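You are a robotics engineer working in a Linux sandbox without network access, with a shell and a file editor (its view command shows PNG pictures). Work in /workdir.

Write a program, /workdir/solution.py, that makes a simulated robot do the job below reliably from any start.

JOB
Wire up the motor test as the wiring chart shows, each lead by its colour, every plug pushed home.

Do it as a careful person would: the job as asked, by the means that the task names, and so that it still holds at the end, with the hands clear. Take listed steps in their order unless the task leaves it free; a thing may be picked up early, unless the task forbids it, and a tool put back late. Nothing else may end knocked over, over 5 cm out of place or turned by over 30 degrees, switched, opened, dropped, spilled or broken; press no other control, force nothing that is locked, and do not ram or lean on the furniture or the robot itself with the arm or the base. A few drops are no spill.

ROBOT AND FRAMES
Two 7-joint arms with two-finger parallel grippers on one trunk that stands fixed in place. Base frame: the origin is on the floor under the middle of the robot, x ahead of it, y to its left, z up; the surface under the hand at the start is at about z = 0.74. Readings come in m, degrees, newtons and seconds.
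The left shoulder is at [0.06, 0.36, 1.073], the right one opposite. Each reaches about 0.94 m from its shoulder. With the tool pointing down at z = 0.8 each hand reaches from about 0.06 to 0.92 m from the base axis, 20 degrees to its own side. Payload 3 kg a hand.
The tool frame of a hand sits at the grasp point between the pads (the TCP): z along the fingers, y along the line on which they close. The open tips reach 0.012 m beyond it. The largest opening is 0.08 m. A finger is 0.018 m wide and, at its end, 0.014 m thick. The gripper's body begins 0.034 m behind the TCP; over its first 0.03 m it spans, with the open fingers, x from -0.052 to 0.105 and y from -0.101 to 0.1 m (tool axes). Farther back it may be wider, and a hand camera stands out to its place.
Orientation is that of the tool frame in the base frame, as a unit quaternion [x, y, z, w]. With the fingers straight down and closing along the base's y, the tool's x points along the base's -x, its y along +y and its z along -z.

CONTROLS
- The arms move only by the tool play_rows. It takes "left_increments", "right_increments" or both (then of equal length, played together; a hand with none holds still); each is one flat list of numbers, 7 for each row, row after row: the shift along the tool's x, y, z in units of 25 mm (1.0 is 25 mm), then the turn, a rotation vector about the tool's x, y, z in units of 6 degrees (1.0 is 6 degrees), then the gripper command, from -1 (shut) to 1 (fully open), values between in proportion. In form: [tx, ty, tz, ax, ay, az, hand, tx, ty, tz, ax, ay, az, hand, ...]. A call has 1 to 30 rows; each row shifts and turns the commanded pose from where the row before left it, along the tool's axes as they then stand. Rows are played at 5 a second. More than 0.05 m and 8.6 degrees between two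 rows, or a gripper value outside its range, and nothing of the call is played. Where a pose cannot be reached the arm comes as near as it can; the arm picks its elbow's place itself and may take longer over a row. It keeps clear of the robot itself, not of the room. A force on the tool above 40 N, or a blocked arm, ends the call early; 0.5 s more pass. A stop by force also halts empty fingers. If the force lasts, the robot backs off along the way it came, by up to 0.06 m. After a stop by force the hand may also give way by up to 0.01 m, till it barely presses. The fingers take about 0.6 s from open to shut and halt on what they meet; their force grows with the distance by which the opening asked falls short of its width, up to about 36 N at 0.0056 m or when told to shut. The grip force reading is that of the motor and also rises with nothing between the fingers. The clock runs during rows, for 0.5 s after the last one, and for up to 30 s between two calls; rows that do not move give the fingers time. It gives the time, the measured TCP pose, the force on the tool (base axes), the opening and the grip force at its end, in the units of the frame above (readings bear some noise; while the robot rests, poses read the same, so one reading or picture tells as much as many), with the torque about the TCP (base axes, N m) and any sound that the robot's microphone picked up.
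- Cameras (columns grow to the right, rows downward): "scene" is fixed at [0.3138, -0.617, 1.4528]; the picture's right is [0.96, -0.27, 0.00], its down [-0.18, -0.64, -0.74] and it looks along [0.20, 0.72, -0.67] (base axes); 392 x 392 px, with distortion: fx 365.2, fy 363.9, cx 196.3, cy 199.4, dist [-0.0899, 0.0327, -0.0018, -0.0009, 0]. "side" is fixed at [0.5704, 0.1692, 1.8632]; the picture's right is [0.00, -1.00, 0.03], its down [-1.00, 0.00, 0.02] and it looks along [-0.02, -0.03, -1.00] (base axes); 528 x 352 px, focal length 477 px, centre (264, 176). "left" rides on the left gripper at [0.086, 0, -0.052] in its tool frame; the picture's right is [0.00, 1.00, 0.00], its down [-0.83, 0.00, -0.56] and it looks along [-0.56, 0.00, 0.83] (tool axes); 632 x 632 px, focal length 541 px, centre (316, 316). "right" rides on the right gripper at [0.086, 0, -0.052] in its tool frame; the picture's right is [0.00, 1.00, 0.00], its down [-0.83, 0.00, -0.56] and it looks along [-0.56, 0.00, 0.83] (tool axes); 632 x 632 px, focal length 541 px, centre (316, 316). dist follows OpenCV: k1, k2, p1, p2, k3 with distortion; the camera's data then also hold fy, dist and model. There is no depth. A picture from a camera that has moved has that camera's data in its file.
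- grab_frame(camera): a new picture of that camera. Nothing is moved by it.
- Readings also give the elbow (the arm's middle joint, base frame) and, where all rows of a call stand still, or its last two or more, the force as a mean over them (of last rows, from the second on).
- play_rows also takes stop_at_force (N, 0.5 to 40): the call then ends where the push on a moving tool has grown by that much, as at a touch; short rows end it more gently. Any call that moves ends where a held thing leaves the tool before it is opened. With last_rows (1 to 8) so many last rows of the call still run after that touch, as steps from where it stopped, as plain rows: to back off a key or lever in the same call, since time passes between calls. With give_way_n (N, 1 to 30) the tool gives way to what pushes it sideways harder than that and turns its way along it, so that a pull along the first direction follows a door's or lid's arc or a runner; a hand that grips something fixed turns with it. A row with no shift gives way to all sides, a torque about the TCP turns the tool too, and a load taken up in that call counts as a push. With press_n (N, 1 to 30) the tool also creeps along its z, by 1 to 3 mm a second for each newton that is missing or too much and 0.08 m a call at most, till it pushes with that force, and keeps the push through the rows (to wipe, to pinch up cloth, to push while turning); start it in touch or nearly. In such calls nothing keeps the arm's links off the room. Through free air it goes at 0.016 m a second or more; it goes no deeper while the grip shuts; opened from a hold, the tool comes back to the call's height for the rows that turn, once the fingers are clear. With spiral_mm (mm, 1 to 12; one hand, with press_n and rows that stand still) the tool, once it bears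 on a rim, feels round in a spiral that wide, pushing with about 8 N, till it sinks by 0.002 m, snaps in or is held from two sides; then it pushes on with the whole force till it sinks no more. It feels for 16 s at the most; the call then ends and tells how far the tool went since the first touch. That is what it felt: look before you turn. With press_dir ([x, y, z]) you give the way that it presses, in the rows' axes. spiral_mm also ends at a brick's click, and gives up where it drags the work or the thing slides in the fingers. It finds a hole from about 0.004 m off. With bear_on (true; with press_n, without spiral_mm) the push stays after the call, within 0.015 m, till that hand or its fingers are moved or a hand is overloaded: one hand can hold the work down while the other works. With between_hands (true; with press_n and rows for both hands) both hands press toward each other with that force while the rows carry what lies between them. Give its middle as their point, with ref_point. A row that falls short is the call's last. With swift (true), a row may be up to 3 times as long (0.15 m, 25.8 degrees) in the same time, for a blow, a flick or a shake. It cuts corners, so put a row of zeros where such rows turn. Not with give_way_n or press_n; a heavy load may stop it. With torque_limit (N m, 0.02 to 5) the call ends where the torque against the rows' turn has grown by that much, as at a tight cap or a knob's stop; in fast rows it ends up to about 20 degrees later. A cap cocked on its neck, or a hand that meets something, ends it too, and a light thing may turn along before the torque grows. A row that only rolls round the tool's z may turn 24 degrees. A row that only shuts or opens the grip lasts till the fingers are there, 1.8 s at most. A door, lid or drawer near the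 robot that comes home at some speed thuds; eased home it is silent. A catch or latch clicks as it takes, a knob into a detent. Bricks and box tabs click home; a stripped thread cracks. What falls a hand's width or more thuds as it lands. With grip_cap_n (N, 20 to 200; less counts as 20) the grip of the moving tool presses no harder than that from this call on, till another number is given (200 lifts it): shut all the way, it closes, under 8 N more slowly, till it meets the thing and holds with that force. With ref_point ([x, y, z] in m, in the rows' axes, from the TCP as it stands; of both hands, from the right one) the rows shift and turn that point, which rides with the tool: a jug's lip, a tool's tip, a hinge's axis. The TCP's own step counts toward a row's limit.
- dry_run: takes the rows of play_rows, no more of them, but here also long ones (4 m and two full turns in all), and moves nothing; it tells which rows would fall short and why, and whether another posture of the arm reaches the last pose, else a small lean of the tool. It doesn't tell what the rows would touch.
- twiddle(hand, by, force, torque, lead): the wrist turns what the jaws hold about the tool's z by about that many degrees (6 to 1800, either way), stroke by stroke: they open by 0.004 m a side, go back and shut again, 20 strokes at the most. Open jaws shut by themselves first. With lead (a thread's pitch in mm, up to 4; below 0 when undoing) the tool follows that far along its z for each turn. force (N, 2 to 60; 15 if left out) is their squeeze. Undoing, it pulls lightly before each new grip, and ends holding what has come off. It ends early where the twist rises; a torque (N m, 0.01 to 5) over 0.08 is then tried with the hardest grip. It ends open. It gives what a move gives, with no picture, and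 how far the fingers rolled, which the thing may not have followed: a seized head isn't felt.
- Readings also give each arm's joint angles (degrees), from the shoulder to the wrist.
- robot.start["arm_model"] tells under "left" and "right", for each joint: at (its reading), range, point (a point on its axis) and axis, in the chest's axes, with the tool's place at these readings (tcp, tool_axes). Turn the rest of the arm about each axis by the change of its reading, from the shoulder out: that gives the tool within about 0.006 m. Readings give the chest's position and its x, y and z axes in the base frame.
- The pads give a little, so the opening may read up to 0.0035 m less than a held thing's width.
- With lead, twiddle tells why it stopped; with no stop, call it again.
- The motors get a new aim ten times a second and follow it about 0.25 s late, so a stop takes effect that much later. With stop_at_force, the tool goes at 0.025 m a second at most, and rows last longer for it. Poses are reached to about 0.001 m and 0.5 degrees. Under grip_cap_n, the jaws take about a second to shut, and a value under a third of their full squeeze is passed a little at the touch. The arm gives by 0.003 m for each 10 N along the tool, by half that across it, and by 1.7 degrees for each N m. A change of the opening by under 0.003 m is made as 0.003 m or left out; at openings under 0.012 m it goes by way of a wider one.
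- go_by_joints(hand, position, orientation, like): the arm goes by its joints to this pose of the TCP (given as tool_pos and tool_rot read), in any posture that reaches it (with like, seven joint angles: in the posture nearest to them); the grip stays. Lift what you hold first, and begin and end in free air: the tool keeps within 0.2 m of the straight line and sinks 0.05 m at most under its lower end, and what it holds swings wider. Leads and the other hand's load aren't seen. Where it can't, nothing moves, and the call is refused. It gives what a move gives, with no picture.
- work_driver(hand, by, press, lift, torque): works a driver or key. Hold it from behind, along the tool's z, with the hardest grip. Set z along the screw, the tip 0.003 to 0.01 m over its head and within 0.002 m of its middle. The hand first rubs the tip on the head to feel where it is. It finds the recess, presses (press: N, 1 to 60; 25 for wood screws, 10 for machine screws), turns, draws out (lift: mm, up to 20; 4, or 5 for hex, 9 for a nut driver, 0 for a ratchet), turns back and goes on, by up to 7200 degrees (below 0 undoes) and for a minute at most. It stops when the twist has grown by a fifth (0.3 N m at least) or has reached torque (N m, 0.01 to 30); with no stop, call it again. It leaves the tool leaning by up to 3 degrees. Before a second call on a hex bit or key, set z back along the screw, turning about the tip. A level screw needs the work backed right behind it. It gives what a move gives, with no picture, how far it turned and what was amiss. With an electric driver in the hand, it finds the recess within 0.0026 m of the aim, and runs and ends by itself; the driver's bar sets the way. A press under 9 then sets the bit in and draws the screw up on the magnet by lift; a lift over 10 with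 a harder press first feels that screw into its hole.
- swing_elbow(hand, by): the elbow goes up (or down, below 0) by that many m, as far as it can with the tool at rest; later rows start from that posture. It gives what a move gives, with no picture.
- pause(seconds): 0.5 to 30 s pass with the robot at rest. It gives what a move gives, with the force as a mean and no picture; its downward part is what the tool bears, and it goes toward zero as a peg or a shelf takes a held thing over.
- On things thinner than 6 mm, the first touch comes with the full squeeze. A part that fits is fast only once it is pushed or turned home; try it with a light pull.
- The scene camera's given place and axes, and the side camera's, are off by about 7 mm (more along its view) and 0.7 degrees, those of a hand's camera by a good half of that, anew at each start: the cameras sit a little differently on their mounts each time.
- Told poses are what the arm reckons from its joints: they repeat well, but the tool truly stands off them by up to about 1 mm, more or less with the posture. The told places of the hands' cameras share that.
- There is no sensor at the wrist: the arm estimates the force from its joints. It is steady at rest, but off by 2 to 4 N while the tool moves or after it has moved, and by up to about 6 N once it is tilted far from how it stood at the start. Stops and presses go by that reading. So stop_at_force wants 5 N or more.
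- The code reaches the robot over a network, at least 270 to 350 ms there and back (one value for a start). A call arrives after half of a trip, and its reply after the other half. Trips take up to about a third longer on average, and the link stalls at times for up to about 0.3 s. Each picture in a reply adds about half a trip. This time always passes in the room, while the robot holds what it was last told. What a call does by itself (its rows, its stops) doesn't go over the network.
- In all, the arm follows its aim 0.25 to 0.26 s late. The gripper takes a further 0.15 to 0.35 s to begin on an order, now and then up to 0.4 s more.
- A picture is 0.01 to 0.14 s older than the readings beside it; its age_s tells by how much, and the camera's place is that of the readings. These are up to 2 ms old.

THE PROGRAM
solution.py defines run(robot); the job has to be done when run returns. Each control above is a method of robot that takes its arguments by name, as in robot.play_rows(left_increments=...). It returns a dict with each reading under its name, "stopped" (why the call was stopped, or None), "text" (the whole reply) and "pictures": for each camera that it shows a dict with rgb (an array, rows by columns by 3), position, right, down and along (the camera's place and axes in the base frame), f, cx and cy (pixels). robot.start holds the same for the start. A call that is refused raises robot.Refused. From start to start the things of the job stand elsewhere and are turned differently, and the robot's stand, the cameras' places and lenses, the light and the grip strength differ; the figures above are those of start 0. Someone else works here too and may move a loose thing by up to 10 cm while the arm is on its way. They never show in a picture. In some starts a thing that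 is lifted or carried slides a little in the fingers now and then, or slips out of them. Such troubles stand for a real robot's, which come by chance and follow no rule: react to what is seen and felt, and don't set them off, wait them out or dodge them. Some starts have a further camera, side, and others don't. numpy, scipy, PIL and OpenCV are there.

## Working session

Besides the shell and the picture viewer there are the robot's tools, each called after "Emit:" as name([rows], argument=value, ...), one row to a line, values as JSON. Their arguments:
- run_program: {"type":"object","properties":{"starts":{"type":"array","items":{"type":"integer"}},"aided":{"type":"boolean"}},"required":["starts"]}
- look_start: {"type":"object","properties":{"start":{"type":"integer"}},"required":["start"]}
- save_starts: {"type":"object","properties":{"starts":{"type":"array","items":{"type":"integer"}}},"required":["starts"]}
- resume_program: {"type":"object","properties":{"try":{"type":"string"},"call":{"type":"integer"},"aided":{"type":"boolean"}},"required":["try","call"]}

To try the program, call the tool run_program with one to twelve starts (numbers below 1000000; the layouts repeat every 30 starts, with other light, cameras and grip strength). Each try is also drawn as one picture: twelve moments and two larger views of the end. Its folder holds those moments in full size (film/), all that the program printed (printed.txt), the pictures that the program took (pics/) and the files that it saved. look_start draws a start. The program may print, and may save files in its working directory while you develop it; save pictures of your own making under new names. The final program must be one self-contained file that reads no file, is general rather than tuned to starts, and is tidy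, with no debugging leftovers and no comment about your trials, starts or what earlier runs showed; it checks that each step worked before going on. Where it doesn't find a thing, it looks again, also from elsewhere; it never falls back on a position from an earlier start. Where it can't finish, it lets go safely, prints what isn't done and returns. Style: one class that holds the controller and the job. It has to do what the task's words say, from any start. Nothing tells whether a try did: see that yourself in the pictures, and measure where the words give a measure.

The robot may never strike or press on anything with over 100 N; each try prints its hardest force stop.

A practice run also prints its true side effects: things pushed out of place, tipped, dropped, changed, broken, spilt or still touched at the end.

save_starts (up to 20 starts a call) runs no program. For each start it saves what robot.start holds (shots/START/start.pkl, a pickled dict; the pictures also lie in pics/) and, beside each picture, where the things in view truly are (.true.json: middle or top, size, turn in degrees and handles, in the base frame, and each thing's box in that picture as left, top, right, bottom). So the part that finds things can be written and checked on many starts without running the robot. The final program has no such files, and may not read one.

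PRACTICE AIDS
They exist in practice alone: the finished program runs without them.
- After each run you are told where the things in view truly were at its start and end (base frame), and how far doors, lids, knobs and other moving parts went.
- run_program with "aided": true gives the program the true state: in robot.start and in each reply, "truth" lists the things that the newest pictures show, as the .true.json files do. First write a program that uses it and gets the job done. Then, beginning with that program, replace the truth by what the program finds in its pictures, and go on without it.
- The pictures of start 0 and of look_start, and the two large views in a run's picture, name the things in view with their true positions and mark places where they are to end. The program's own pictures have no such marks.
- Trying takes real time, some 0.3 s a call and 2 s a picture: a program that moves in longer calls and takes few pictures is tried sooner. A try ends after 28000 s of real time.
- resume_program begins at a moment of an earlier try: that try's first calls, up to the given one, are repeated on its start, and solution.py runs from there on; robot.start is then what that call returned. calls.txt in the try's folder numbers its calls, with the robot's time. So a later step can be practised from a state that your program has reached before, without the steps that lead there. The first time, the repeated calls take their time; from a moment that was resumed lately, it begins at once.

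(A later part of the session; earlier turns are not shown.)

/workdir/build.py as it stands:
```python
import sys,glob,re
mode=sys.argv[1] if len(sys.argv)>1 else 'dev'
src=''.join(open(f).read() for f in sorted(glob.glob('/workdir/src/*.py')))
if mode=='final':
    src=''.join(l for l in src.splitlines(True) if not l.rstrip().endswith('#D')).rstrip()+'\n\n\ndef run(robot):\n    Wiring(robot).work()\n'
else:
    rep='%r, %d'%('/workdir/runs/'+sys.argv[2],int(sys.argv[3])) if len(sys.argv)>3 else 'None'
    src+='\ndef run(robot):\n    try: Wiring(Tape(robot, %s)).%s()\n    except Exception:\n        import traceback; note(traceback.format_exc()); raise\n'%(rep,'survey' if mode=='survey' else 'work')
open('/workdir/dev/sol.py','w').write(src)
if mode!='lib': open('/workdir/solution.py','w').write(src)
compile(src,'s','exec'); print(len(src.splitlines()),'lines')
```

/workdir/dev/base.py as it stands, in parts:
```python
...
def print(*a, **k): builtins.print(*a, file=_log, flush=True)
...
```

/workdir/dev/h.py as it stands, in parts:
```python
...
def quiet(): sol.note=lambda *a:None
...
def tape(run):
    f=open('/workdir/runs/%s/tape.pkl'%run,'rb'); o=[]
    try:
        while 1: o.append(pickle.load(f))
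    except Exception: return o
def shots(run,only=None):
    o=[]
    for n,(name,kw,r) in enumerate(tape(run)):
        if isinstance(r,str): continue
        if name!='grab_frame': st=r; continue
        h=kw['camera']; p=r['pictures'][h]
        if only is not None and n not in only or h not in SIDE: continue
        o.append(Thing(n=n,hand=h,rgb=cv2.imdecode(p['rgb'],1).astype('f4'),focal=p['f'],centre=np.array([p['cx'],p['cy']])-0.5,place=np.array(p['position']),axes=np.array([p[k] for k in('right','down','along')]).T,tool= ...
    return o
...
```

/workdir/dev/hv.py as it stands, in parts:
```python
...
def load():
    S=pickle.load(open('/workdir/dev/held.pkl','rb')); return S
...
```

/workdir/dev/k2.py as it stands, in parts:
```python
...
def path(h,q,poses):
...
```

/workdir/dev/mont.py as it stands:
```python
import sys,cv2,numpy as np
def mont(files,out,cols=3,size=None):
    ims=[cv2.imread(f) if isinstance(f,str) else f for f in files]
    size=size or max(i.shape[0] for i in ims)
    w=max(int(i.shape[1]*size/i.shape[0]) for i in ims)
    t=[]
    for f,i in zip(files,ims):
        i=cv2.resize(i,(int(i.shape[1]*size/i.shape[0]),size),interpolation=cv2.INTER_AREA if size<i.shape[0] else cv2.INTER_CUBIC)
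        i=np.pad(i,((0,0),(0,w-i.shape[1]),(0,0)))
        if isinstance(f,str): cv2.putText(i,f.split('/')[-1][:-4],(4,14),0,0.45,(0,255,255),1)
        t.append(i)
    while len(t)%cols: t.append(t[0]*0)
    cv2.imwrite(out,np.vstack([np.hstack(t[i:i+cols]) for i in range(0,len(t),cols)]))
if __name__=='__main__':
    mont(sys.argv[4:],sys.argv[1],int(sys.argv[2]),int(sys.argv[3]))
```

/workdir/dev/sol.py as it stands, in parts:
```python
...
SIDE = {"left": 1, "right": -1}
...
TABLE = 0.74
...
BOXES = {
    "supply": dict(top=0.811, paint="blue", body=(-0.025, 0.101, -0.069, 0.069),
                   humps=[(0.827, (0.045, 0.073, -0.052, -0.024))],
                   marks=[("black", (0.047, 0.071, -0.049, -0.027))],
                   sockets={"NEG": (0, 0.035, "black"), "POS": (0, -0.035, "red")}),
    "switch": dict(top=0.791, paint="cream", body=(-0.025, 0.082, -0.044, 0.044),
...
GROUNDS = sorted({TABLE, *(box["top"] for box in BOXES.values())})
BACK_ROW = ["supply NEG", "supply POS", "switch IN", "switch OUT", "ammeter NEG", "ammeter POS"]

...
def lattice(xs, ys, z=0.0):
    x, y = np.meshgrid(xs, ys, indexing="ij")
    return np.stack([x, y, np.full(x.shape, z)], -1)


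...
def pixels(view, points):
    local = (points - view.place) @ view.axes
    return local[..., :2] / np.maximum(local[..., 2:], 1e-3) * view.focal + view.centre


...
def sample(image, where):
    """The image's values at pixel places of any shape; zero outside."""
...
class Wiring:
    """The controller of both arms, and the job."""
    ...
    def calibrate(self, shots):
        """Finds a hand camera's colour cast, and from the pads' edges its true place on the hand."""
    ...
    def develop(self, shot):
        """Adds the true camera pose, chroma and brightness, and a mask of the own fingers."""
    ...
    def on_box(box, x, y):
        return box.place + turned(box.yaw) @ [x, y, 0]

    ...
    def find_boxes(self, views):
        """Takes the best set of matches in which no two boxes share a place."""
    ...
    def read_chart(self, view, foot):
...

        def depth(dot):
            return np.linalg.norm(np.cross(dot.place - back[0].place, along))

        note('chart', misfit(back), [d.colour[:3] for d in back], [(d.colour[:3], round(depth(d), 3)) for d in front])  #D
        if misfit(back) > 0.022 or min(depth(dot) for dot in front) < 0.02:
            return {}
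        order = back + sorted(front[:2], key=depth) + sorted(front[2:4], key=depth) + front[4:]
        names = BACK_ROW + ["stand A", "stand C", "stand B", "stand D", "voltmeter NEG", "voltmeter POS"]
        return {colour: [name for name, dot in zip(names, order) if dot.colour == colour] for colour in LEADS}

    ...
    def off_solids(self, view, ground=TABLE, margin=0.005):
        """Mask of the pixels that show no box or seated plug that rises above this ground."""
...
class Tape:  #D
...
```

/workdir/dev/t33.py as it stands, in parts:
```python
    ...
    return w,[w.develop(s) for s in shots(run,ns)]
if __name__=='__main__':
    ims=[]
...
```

View /workdir/v/a.png

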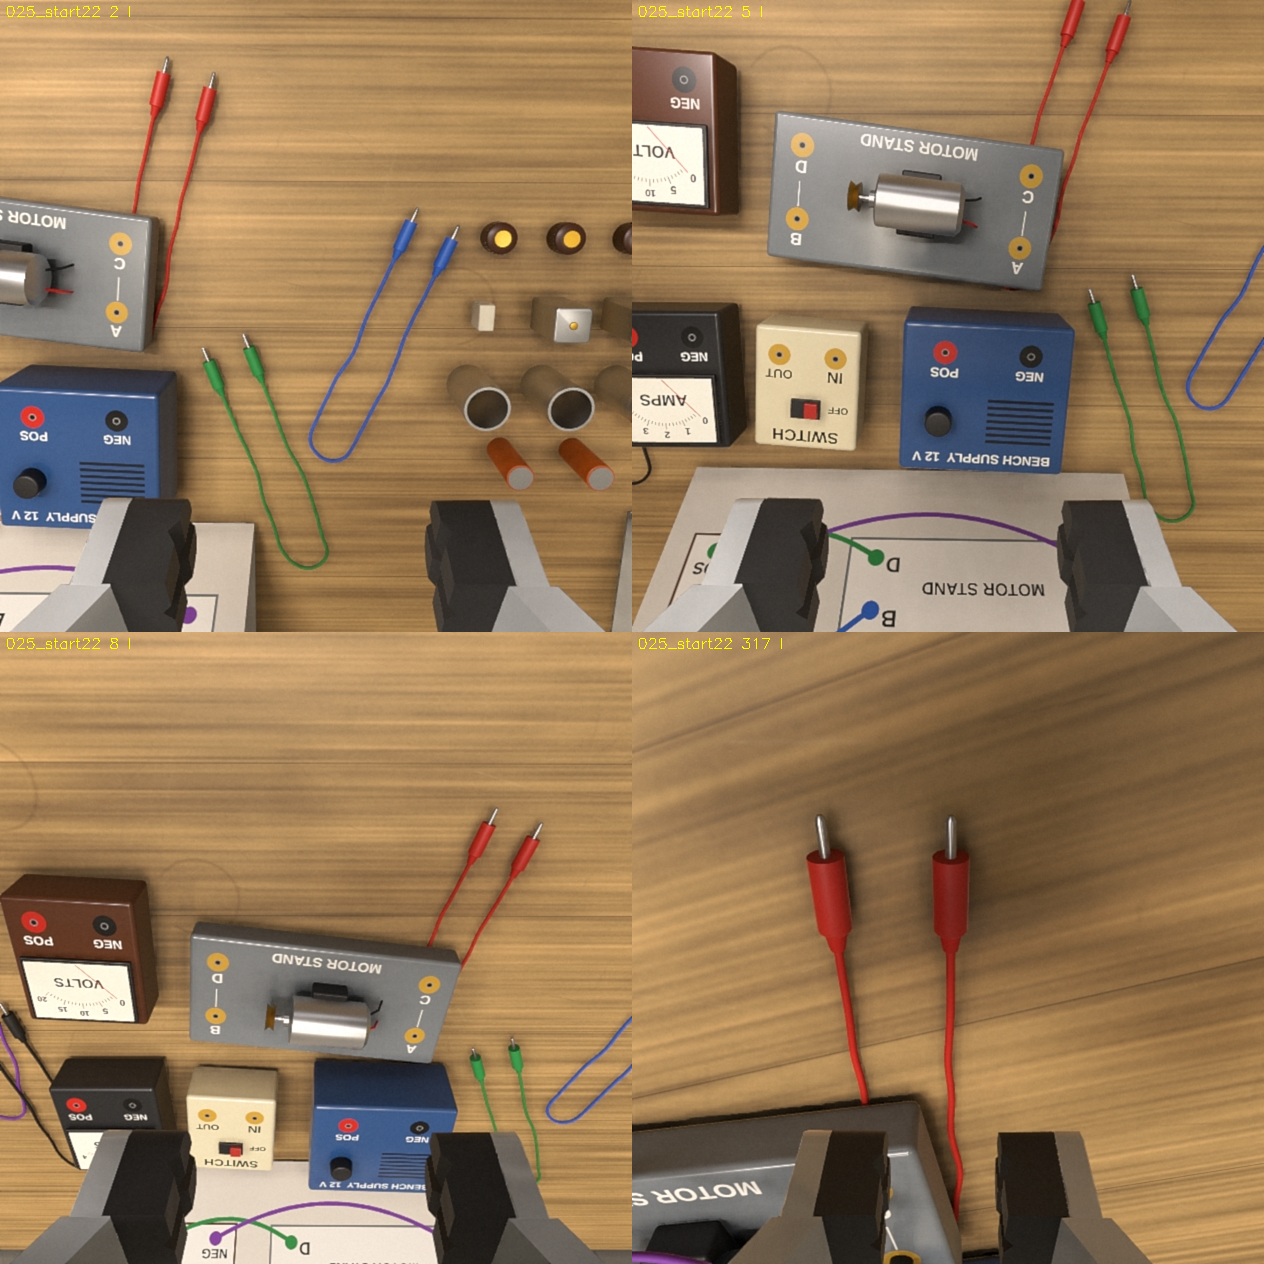

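```bash
cd /workdir/dev; cat > t36.py <<'E'
from h import *
run=sys.argv[1]; last={}
for n,(name,kw,r) in enumerate(tape(run)):
    if isinstance(r,str) or not r.get('truth'): continue
    for x in r['truth']:
        if 'plug' in x['name'] and x['tilt']<20 or x['tilt']>160:
            k=(x['name'],round(x['centre'][0],2),round(x['centre'][1],2),round(x['centre'][2],3),x['tilt'])
            if x['centre'][2]<0.83 and k not in last: last[k]=n; print(n,x['name'],x['centre'],x['tilt'])
print({x['name'] for n,(name,kw,r) in enumerate(tape(run)) if not isinstance(r,str) for x in r.get('truth') or []})
E
python3 t36.py 025_start22 | head -50; python3 - <<'E'
import cv2
a=cv2.imread('/workdir/runs/025_start22/film/08_785s.png'); b=cv2.imread('/workdir/runs/025_start22/film/11_1306s.png'); print(a.shape)
h=a.shape[0]
import numpy as np
c=lambda i:cv2.resize(i[int(h*.35):int(h*.75),int(h*.25):int(h*.75)],None,fx=640/(h*.5),fy=640/(h*.5),interpolation=cv2.INTER_CUBIC)
cv2.imwrite('/workdir/v/a.png',np.hstack([c(a),c(b)]))
E
```

```text
(400, 640, 3)Traceback (most recent call last):
  File "/workdir/dev/t36.py", line 6, in <module>
    if 'plug' in x['name'] and x['tilt']<20 or x['tilt']>160:
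                                               ~^^^^^^^^
KeyError: 'tilt'
```

View /workdir/v/a.png

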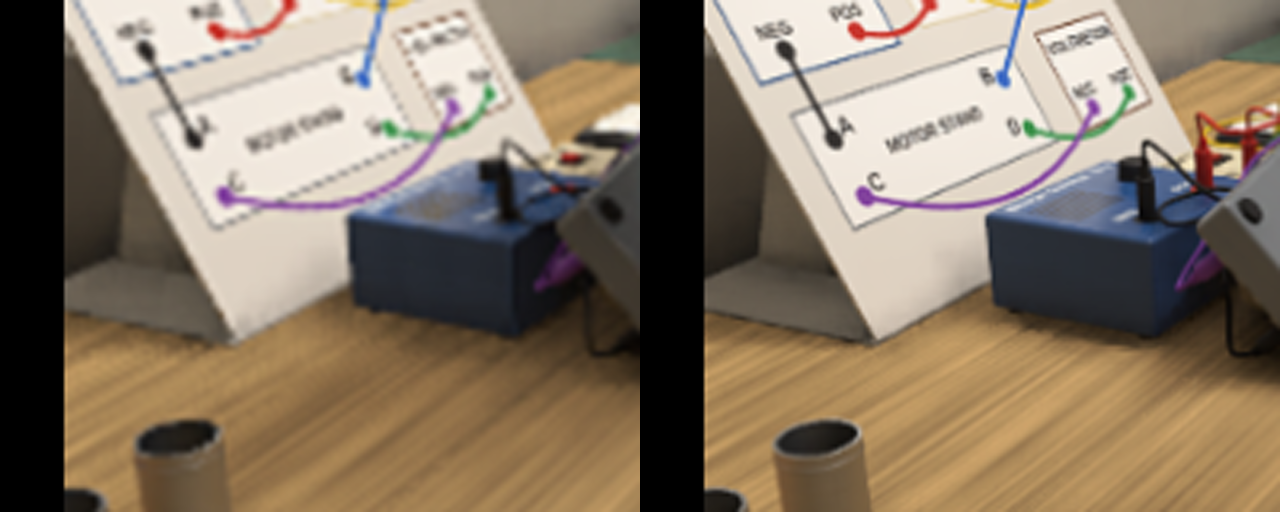

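```bash
cd /workdir/dev; sed -i "s/if 'plug' in x\['name'\] and x\['tilt'\]<20 or x\['tilt'\]>160:/if 'plug' in x['name'] and (x['tilt']<8 or x['tilt']>172):/" t36.py; python3 t36.py 025_start22 | head -40
```

```text
40 green plug [0.526, 0.117, 0.81] 2
41 green plug [0.526, 0.118, 0.809] 2
42 green plug [0.525, 0.118, 0.799] 2
43 green plug [0.526, 0.118, 0.793] 2
44 green plug [0.526, 0.118, 0.79] 2
45 green plug [0.526, 0.118, 0.783] 0
76 green plug [0.476, -0.022, 0.828] 1
78 green plug [0.477, -0.023, 0.817] 1
79 green plug [0.477, -0.022, 0.811] 1
80 green plug [0.477, -0.022, 0.808] 1
81 green plug [0.477, -0.022, 0.801] 1
82 green plug [0.477, -0.022, 0.801] 0
151 purple plug [0.55, 0.306, 0.81] 2
153 purple plug [0.55, 0.305, 0.8] 1
154 purple plug [0.55, 0.307, 0.798] 2
155 purple plug [0.55, 0.306, 0.793] 1
156 purple plug [0.55, 0.306, 0.789] 1
157 purple plug [0.55, 0.306, 0.783] 1
159 purple plug [0.55, 0.306, 0.783] 0
183 black plug [0.615, 0.308, 0.809] 2
184 black plug [0.604, 0.287, 0.798] 1
187 black plug [0.611, 0.299, 0.812] 0
189 black plug [0.611, 0.299, 0.8] 2
190 black plug [0.611, 0.299, 0.796] 2
191 black plug [0.61, 0.299, 0.805] 2
192 black plug [0.61, 0.299, 0.799] 2
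194 black plug [0.61, 0.299, 0.793] 2
195 black plug [0.61, 0.299, 0.789] 2
196 black plug [0.611, 0.299, 0.788] 4
197 black plug [0.611, 0.299, 0.788] 3
198 black plug [0.61, 0.299, 0.789] 1
202 black plug [0.61, 0.299, 0.783] 2
205 black plug [0.61, 0.299, 0.783] 1
232 purple plug [0.48, 0.034, 0.801] 0
245 black plug [0.696, 0.306, 0.821] 3
246 black plug [0.695, 0.306, 0.821] 3
247 black plug [0.695, 0.306, 0.821] 2
248 black plug [0.695, 0.306, 0.821] 1
272 blue plug [0.586, 0.109, 0.811] 1
274 blue plug [0.586, 0.111, 0.8] 2
```

```bash
cd /workdir; python3 build.py survey; ls shots | head -40; ls runs | sed 's/.*_start//' | sort -n | uniq | tr '\n' ' '
```

```text
1587 lines
0
1
10
11
12
13
14
15
16
17
18
19
2
20
21
22
23
24
25
26
27
28
29
3
4
5
6
7
8
9
0 1 2 3 4 5 6 7 8 9 10 11 12 13 14 15 16 17 18 19 20 21 22 23 
```

Emit:
run_program(starts=[24,25,26,27,28,29], aided=true)

```text
start 24: the program ran to its end; ended at 32 s after 12 calls; force stops 0; side effects: none; picture: runs/026_start24/film.png
truly, at the start (base frame, m): red lead middle [0.521, 0.331, 0.742]; red plug middle [0.392, 0.367, 0.746], turned -97.0 degrees; red plug middle [0.387, 0.327, 0.746], turned -97.0 degrees; yellow lead middle [0.691, -0.345, 0.742]; yellow plug middle [0.57, -0.286, 0.746], turned -107.0 degrees; yellow plug middle [0.559, -0.324, 0.746], turned -107.0 degrees; blue lead middle [0.704, 0.432, 0.742]; blue plug middle [0.596, 0.511, 0.746], turned -117.0 degrees; blue plug middle [0.577, 0.475, 0.746], turned -117.0 degrees; black lead middle [0.479, -0.167, 0.747]; black plug middle [0.348, -0.152, 0.746], turned -93.0 degrees; black plug middle [0.346, -0.193, 0.746], turned -93.0 degrees; green lead middle [0.66, 0.347, 0.743]; green plug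 middle [0.529, 0.373, 0.746], turned -92.0 degrees; green plug middle [0.526, 0.332, 0.746], turned -94.0 degrees; purple lead middle [0.55, -0.225, 0.742]
truly, at the end (base frame, m): red lead middle [0.521, 0.331, 0.742]; red plug middle [0.392, 0.367, 0.746], turned -97.0 degrees; red plug middle [0.387, 0.327, 0.746], turned -97.0 degrees; yellow lead middle [0.691, -0.345, 0.742]; yellow plug middle [0.57, -0.286, 0.746], turned -107.0 degrees; yellow plug middle [0.559, -0.324, 0.746], turned -107.0 degrees; blue lead middle [0.704, 0.432, 0.742]; blue plug middle [0.596, 0.511, 0.746], turned -117.0 degrees; blue plug middle [0.577, 0.475, 0.746], turned -117.0 degrees; black lead middle [0.479, -0.167, 0.747]; black plug middle [0.348, -0.152, 0.746], turned -93.0 degrees; black plug middle [0.346, -0.193, 0.746], turned -93.0 degrees; green lead middle [0.66, 0.347, 0.743]; green plug middle [0.529, 0.373, 0.746], turned -92.0 degrees; green plug middle [0.526, 0.332, 0.746], turned -94.0 degrees; purple lead middle [0.55, -0.225, 0.742]

start 25: the program ran to its end; ended at 31 s after 12 calls; force stops 0; side effects: none; picture: runs/026_start25/film.png
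truly, at the start (base frame, m): red lead middle [0.622, 0.312, 0.742]; red plug middle [0.489, 0.324, 0.746], turned -87.0 degrees; red plug middle [0.491, 0.284, 0.746], turned -87.0 degrees; yellow lead middle [0.697, -0.377, 0.744]; yellow plug middle [0.582, -0.445, 0.746], turned -52.0 degrees; yellow plug middle [0.606, -0.477, 0.746], turned -49.0 degrees; blue lead middle [0.664, 0.404, 0.742]; blue plug middle [0.528, 0.407, 0.746], turned -73.0 degrees; blue plug middle [0.54, 0.369, 0.746], turned -73.0 degrees; black lead middle [0.617, -0.179, 0.742]; black plug middle [0.492, -0.227, 0.746], turned -60.0 degrees; black plug middle [0.512, -0.262, 0.746], turned -60.0 degrees; green lead middle [0.732, 0.246, 0.742]; green plug middle [0.599, 0.265, 0.746], turned -90.0 degrees; green plug middle [0.599, 0.225, 0.746], turned -90.0 degrees; purple lead middle [0.797, -0.333, 0.743]
truly, at the end (base frame, m): red lead middle [0.622, 0.312, 0.742]; red plug middle [0.489, 0.324, 0.746], turned -87.0 degrees; red plug middle [0.491, 0.284, 0.746], turned -87.0 degrees; yellow lead middle [0.697, -0.377, 0.744]; yellow plug middle [0.582, -0.445, 0.746], turned -52.0 degrees; yellow plug middle [0.606, -0.477, 0.746], turned -49.0 degrees; blue lead middle [0.664, 0.404, 0.742]; blue plug middle [0.528, 0.407, 0.746], turned -73.0 degrees; blue plug middle [0.54, 0.369, 0.746], turned -73.0 degrees; black lead middle [0.617, -0.179, 0.742]; black plug middle [0.492, -0.227, 0.746], turned -60.0 degrees; black plug middle [0.512, -0.262, 0.746], turned -60.0 degrees; green lead middle [0.732, 0.246, 0.742]; green plug middle [0.599, 0.265, 0.746], turned -90.0 degrees; green plug middle [0.599, 0.225, 0.746], turned -90.0 degrees; purple lead middle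 [0.797, -0.333, 0.743]

start 26: the program ran to its end; ended at 28 s after 12 calls; force stops 0; side effects: none; picture: runs/026_start26/film.png
truly, at the start (base frame, m): red lead middle [0.574, 0.334, 0.742]; red plug middle [0.447, 0.291, 0.746], turned -69.0 degrees; red plug middle [0.465, 0.256, 0.746], turned -62.0 degrees; yellow lead middle [0.585, -0.396, 0.742]; yellow plug middle [0.485, -0.306, 0.746], turned -124.0 degrees; yellow plug middle [0.463, -0.339, 0.746], turned -124.0 degrees; blue lead middle [0.629, 0.391, 0.743]; blue plug middle [0.502, 0.435, 0.746], turned -102.0 degrees; blue plug middle [0.496, 0.397, 0.746], turned -94.0 degrees; black lead middle [0.77, -0.251, 0.742]; black plug middle [0.638, -0.227, 0.746], turned -92.0 degrees; black plug middle [0.637, -0.267, 0.746], turned -92.0 degrees; green lead middle [0.684, 0.297, 0.742]; green plug middle [0.551, 0.281, 0.746], turned -75.0 degrees; green plug middle [0.562, 0.242, 0.746], turned -75.0 degrees; purple lead middle [0.648, -0.289, 0.742]
truly, at the end (base frame, m): red lead middle [0.574, 0.334, 0.742]; red plug middle [0.447, 0.291, 0.746], turned -69.0 degrees; red plug middle [0.465, 0.256, 0.746], turned -62.0 degrees; yellow lead middle [0.585, -0.396, 0.742]; yellow plug middle [0.485, -0.306, 0.746], turned -124.0 degrees; yellow plug middle [0.463, -0.339, 0.746], turned -124.0 degrees; blue lead middle [0.629, 0.391, 0.743]; blue plug middle [0.502, 0.435, 0.746], turned -102.0 degrees; blue plug middle [0.496, 0.397, 0.746], turned -94.0 degrees; black lead middle [0.77, -0.251, 0.742]; black plug middle [0.638, -0.227, 0.746], turned -92.0 degrees; black plug middle [0.637, -0.267, 0.746], turned -92.0 degrees; green lead middle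 [0.684, 0.297, 0.742]; green plug middle [0.551, 0.281, 0.746], turned -75.0 degrees; green plug middle [0.562, 0.242, 0.746], turned -75.0 degrees; purple lead middle [0.648, -0.289, 0.742]

start 27: the program ran to its end; ended at 33 s after 12 calls; force stops 0; side effects: none; picture: runs/026_start27/film.png
truly, at the start (base frame, m): red lead middle [0.66, 0.39, 0.742]; red plug middle [0.537, 0.444, 0.746], turned -105.0 degrees; red plug middle [0.527, 0.405, 0.746], turned -105.0 degrees; yellow lead middle [0.675, -0.166, 0.746]; yellow plug middle [0.545, -0.137, 0.746], turned -92.0 degrees; yellow plug middle [0.544, -0.177, 0.746], turned -92.0 degrees; blue lead middle [0.741, 0.561, 0.742]; blue plug middle [0.607, 0.537, 0.746], turned -62.0 degrees; blue plug middle [0.626, 0.502, 0.746], turned -62.0 degrees; black lead middle [0.768, -0.166, 0.742]; black plug middle [0.657, -0.09, 0.746], turned -115.0 degrees; black plug middle [0.64, -0.127, 0.746], turned -115.0 degrees; green lead middle [0.686, 0.323, 0.742]; green plug middle [0.555, 0.353, 0.746], turned -94.0 degrees; green plug middle [0.552, 0.312, 0.746], turned -94.0 degrees; purple lead middle [0.797, -0.263, 0.742]
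truly, at the end (base frame, m): red lead middle [0.66, 0.39, 0.742]; red plug middle [0.537, 0.444, 0.746], turned -105.0 degrees; red plug middle [0.527, 0.405, 0.746], turned -105.0 degrees; yellow lead middle [0.675, -0.166, 0.746]; yellow plug middle [0.545, -0.137, 0.746], turned -92.0 degrees; yellow plug middle [0.544, -0.177, 0.746], turned -92.0 degrees; blue lead middle [0.741, 0.561, 0.742]; blue plug middle [0.607, 0.537, 0.746], turned -62.0 degrees; blue plug middle [0.626, 0.502, 0.746], turned -62.0 degrees; black lead middle [0.768, -0.166, 0.742]; black plug middle [0.657, -0.09, 0.746], turned -115.0 degrees; black plug middle [0.64, -0.127, 0.746], turned -115.0 degrees; green lead middle [0.686, 0.323, 0.742]; green plug middle [0.555, 0.353, 0.746], turned -94.0 degrees; green plug middle [0.552, 0.312, 0.746], turned -94.0 degrees; purple lead middle [0.797, -0.263, 0.742]

start 28: the program ran to its end; ended at 31 s after 12 calls; force stops 0; side effects: none; picture: runs/026_start28/film.png
truly, at the start (base frame, m): red lead middle [0.586, 0.288, 0.744]; red plug middle [0.476, 0.363, 0.746], turned -115.0 degrees; red plug middle [0.457, 0.328, 0.746], turned -117.0 degrees; yellow lead middle [0.783, -0.449, 0.742]; yellow plug middle [0.673, -0.371, 0.746], turned -117.0 degrees; yellow plug middle [0.655, -0.407, 0.746], turned -117.0 degrees; blue lead middle [0.781, 0.402, 0.742]; blue plug middle [0.66, 0.46, 0.746], turned -107.0 degrees; blue plug middle [0.649, 0.421, 0.746], turned -107.0 degrees; black lead middle [0.604, -0.212, 0.743]; black plug middle [0.471, -0.19, 0.746], turned -92.0 degrees; black plug middle [0.471, -0.231, 0.746], turned -91.0 degrees; green lead middle [0.556, 0.274, 0.742]; green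 plug middle [0.434, 0.218, 0.746], turned -60.0 degrees; green plug middle [0.456, 0.184, 0.746], turned -57.0 degrees; purple lead middle [0.645, -0.277, 0.742]
truly, at the end (base frame, m): red lead middle [0.586, 0.288, 0.744]; red plug middle [0.476, 0.363, 0.746], turned -115.0 degrees; red plug middle [0.457, 0.328, 0.746], turned -117.0 degrees; yellow lead middle [0.783, -0.449, 0.742]; yellow plug middle [0.673, -0.371, 0.746], turned -117.0 degrees; yellow plug middle [0.655, -0.407, 0.746], turned -117.0 degrees; blue lead middle [0.781, 0.402, 0.742]; blue plug middle [0.66, 0.46, 0.746], turned -107.0 degrees; blue plug middle [0.649, 0.421, 0.746], turned -107.0 degrees; black lead middle [0.604, -0.212, 0.743]; black plug middle [0.471, -0.19, 0.746], turned -92.0 degrees; black plug middle [0.471, -0.231, 0.746], turned -91.0 degrees; green lead middle [0.556, 0.274, 0.742]; green plug middle [0.434, 0.218, 0.746], turned -60.0 degrees; green plug middle [0.456, 0.184, 0.746], turned -57.0 degrees; purple lead middle [0.645, -0.277, 0.742]

start 29: the program ran to its end; ended at 30 s after 12 calls; force stops 0; side effects: none; picture: runs/026_start29/film.png
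truly, at the start (base frame, m): red lead middle [0.652, 0.17, 0.746]; red plug middle [0.53, 0.146, 0.746], turned -89.0 degrees; red plug middle [0.531, 0.105, 0.746], turned -89.0 degrees; yellow lead middle [0.783, -0.456, 0.742]; yellow plug middle [0.652, -0.483, 0.746], turned -70.0 degrees; yellow plug middle [0.666, -0.521, 0.746], turned -70.0 degrees; blue lead middle [0.83, 0.369, 0.742]; blue plug middle [0.694, 0.356, 0.746], turned -66.0 degrees; blue plug middle [0.71, 0.319, 0.746], turned -66.0 degrees; black lead middle [0.64, -0.295, 0.742]; black plug middle [0.505, -0.314, 0.746], turned -60.0 degrees; black plug middle [0.525, -0.35, 0.746], turned -60.0 degrees; green lead middle [0.734, 0.134, 0.742]; green plug middle [0.613, 0.193, 0.746], turned -108.0 degrees; green plug middle [0.601, 0.155, 0.746], turned -108.0 degrees; purple lead middle [0.736, -0.381, 0.742]
truly, at the end (base frame, m): red lead middle [0.652, 0.17, 0.746]; red plug middle [0.53, 0.146, 0.746], turned -89.0 degrees; red plug middle [0.531, 0.105, 0.746], turned -89.0 degrees; yellow lead middle [0.783, -0.456, 0.742]; yellow plug middle [0.652, -0.483, 0.746], turned -70.0 degrees; yellow plug middle [0.666, -0.521, 0.746], turned -70.0 degrees; blue lead middle [0.83, 0.369, 0.742]; blue plug middle [0.694, 0.356, 0.746], turned -66.0 degrees; blue plug middle [0.71, 0.319, 0.746], turned -66.0 degrees; black lead middle [0.64, -0.295, 0.742]; black plug middle [0.505, -0.314, 0.746], turned -60.0 degrees; black plug middle [0.525, -0.35, 0.746], turned -60.0 degrees; green lead middle [0.734, 0.134, 0.742]; green plug middle [0.613, 0.193, 0.746], turned -108.0 degrees; green plug middle [0.601, 0.155, 0.746], turned -108.0 degrees; purple lead middle [0.736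, -0.381, 0.742]
```

```bash
cd /workdir; python3 build.py lib >/dev/null; cd dev; cat > t37.py <<'E'
from h import *
import glob
quiet()
def first(run):
    sh=[]; f=open('/workdir/runs/%s/tape.pkl'%run,'rb')
    while len(sh)<6:
        name,kw,r=pickle.load(f)
        if isinstance(r,str): continue
        if name!='grab_frame': st=r; continue
        h=kw['camera']; p=r['pictures'][h]
        sh.append(Thing(hand=h,rgb=cv2.imdecode(p['rgb'],1).astype('f4'),focal=p['f'],centre=np.array([p['cx'],p['cy']])-0.5,place=np.array(p['position']),axes=np.array([p[k] for k in('right','down','along')]).T,tool=np.array(st[h+'_tool_pos']),tool_axes=Rotation.from_quat(st[h+'_tool_rot']).as_matrix(),width=st[h+'_opening']))
    return sh
def layout(k):
    run=[os.path.basename(r) for r in sorted(glob.glob('/workdir/runs/0[12]?_start%d'%k)) if os.path.basename(r)[:3] in('017','018','022','024','025','026')][-1]
    f='/workdir/dev/lay/%d.pkl'%k; os.makedirs('/workdir/dev/lay',exist_ok=True)
    w=Wiring(Tape(None,'/workdir/runs/'+run,1)); sh=first(run)
    if os.path.exists(f): w.cameras,w.boxes=pickle.load(open(f,'rb')); w.overview=[w.develop(s) for s in sh]
    else:
        w.cameras={hand:w.calibrate([s for s in sh if s.hand==hand]) for hand in SIDE}
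        w.overview=[w.develop(s) for s in sh]; assert w.find_boxes(w.overview); pickle.dump((w.cameras,w.boxes),open(f,'wb'))
    w.chart={'black':['supply NEG','stand A'],'red':['supply POS','switch IN'],'yellow':['switch OUT','ammeter POS'],'blue':['ammeter NEG','stand B'],'purple':['stand C','voltmeter NEG'],'green':['stand D','voltmeter POS']}
    return w
if __name__=='__main__':
    for k in map(int,sys.argv[1:]):
        w=layout(k); res=0.00125
        G=lattice(np.arange(0.95,0.3,-res),np.arange(0.62,-0.5,-res),TABLE+0.002); m=0;c=1e-9
        for v in w.overview:
            wh=pixels(v,G); wt=sample(v.free*(1e-4+w.off_solids(v,TABLE,0.0)),wh)[...,None]*np.exp(-((wh-v.centre)**2).sum(2,keepdims=True)/120**2).astype('f8')*1e20
            m=m+wt*sample(v.rgb,wh)*400/np.median(v.rgb.sum(2)); c=c+wt
        im=np.clip(m/c,0,255).astype('u1')[...,::-1].copy()
        px=lambda p:(int((0.62-p[1])/res),int((0.95-p[0])/res))
        for b in w.boxes.values():
            x0,x1,y0,y1=BOXES[b.name]['body']
            cv2.fillConvexPoly(im,np.array([px(w.on_box(b,x,y)) for x,y in((x0,y0),(x0,y1),(x1,y1),(x1,y0))]),(200,200,200))
        cv2.putText(im,str(k),(5,30),0,1,(255,255,255),2)
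        cv2.imwrite('lay/%d.png'%k,im)
E
(python3 t37.py $(seq 0 14) &  python3 t37.py $(seq 15 29); wait); python3 - <<'E'
import cv2,numpy as np
for g in range(3):
    ims=[cv2.resize(cv2.imread('lay/%d.png'%k),(640,372),interpolation=cv2.INTER_AREA) for k in range(g*10,g*10+10)]
    ims+= [ims[0]*0]*2
    cv2.imwrite('../v/L%d.png'%g,np.vstack([np.hstack(ims[i:i+3]) for i in range(0,12,3)]))
E
```

```text
(no output)
```

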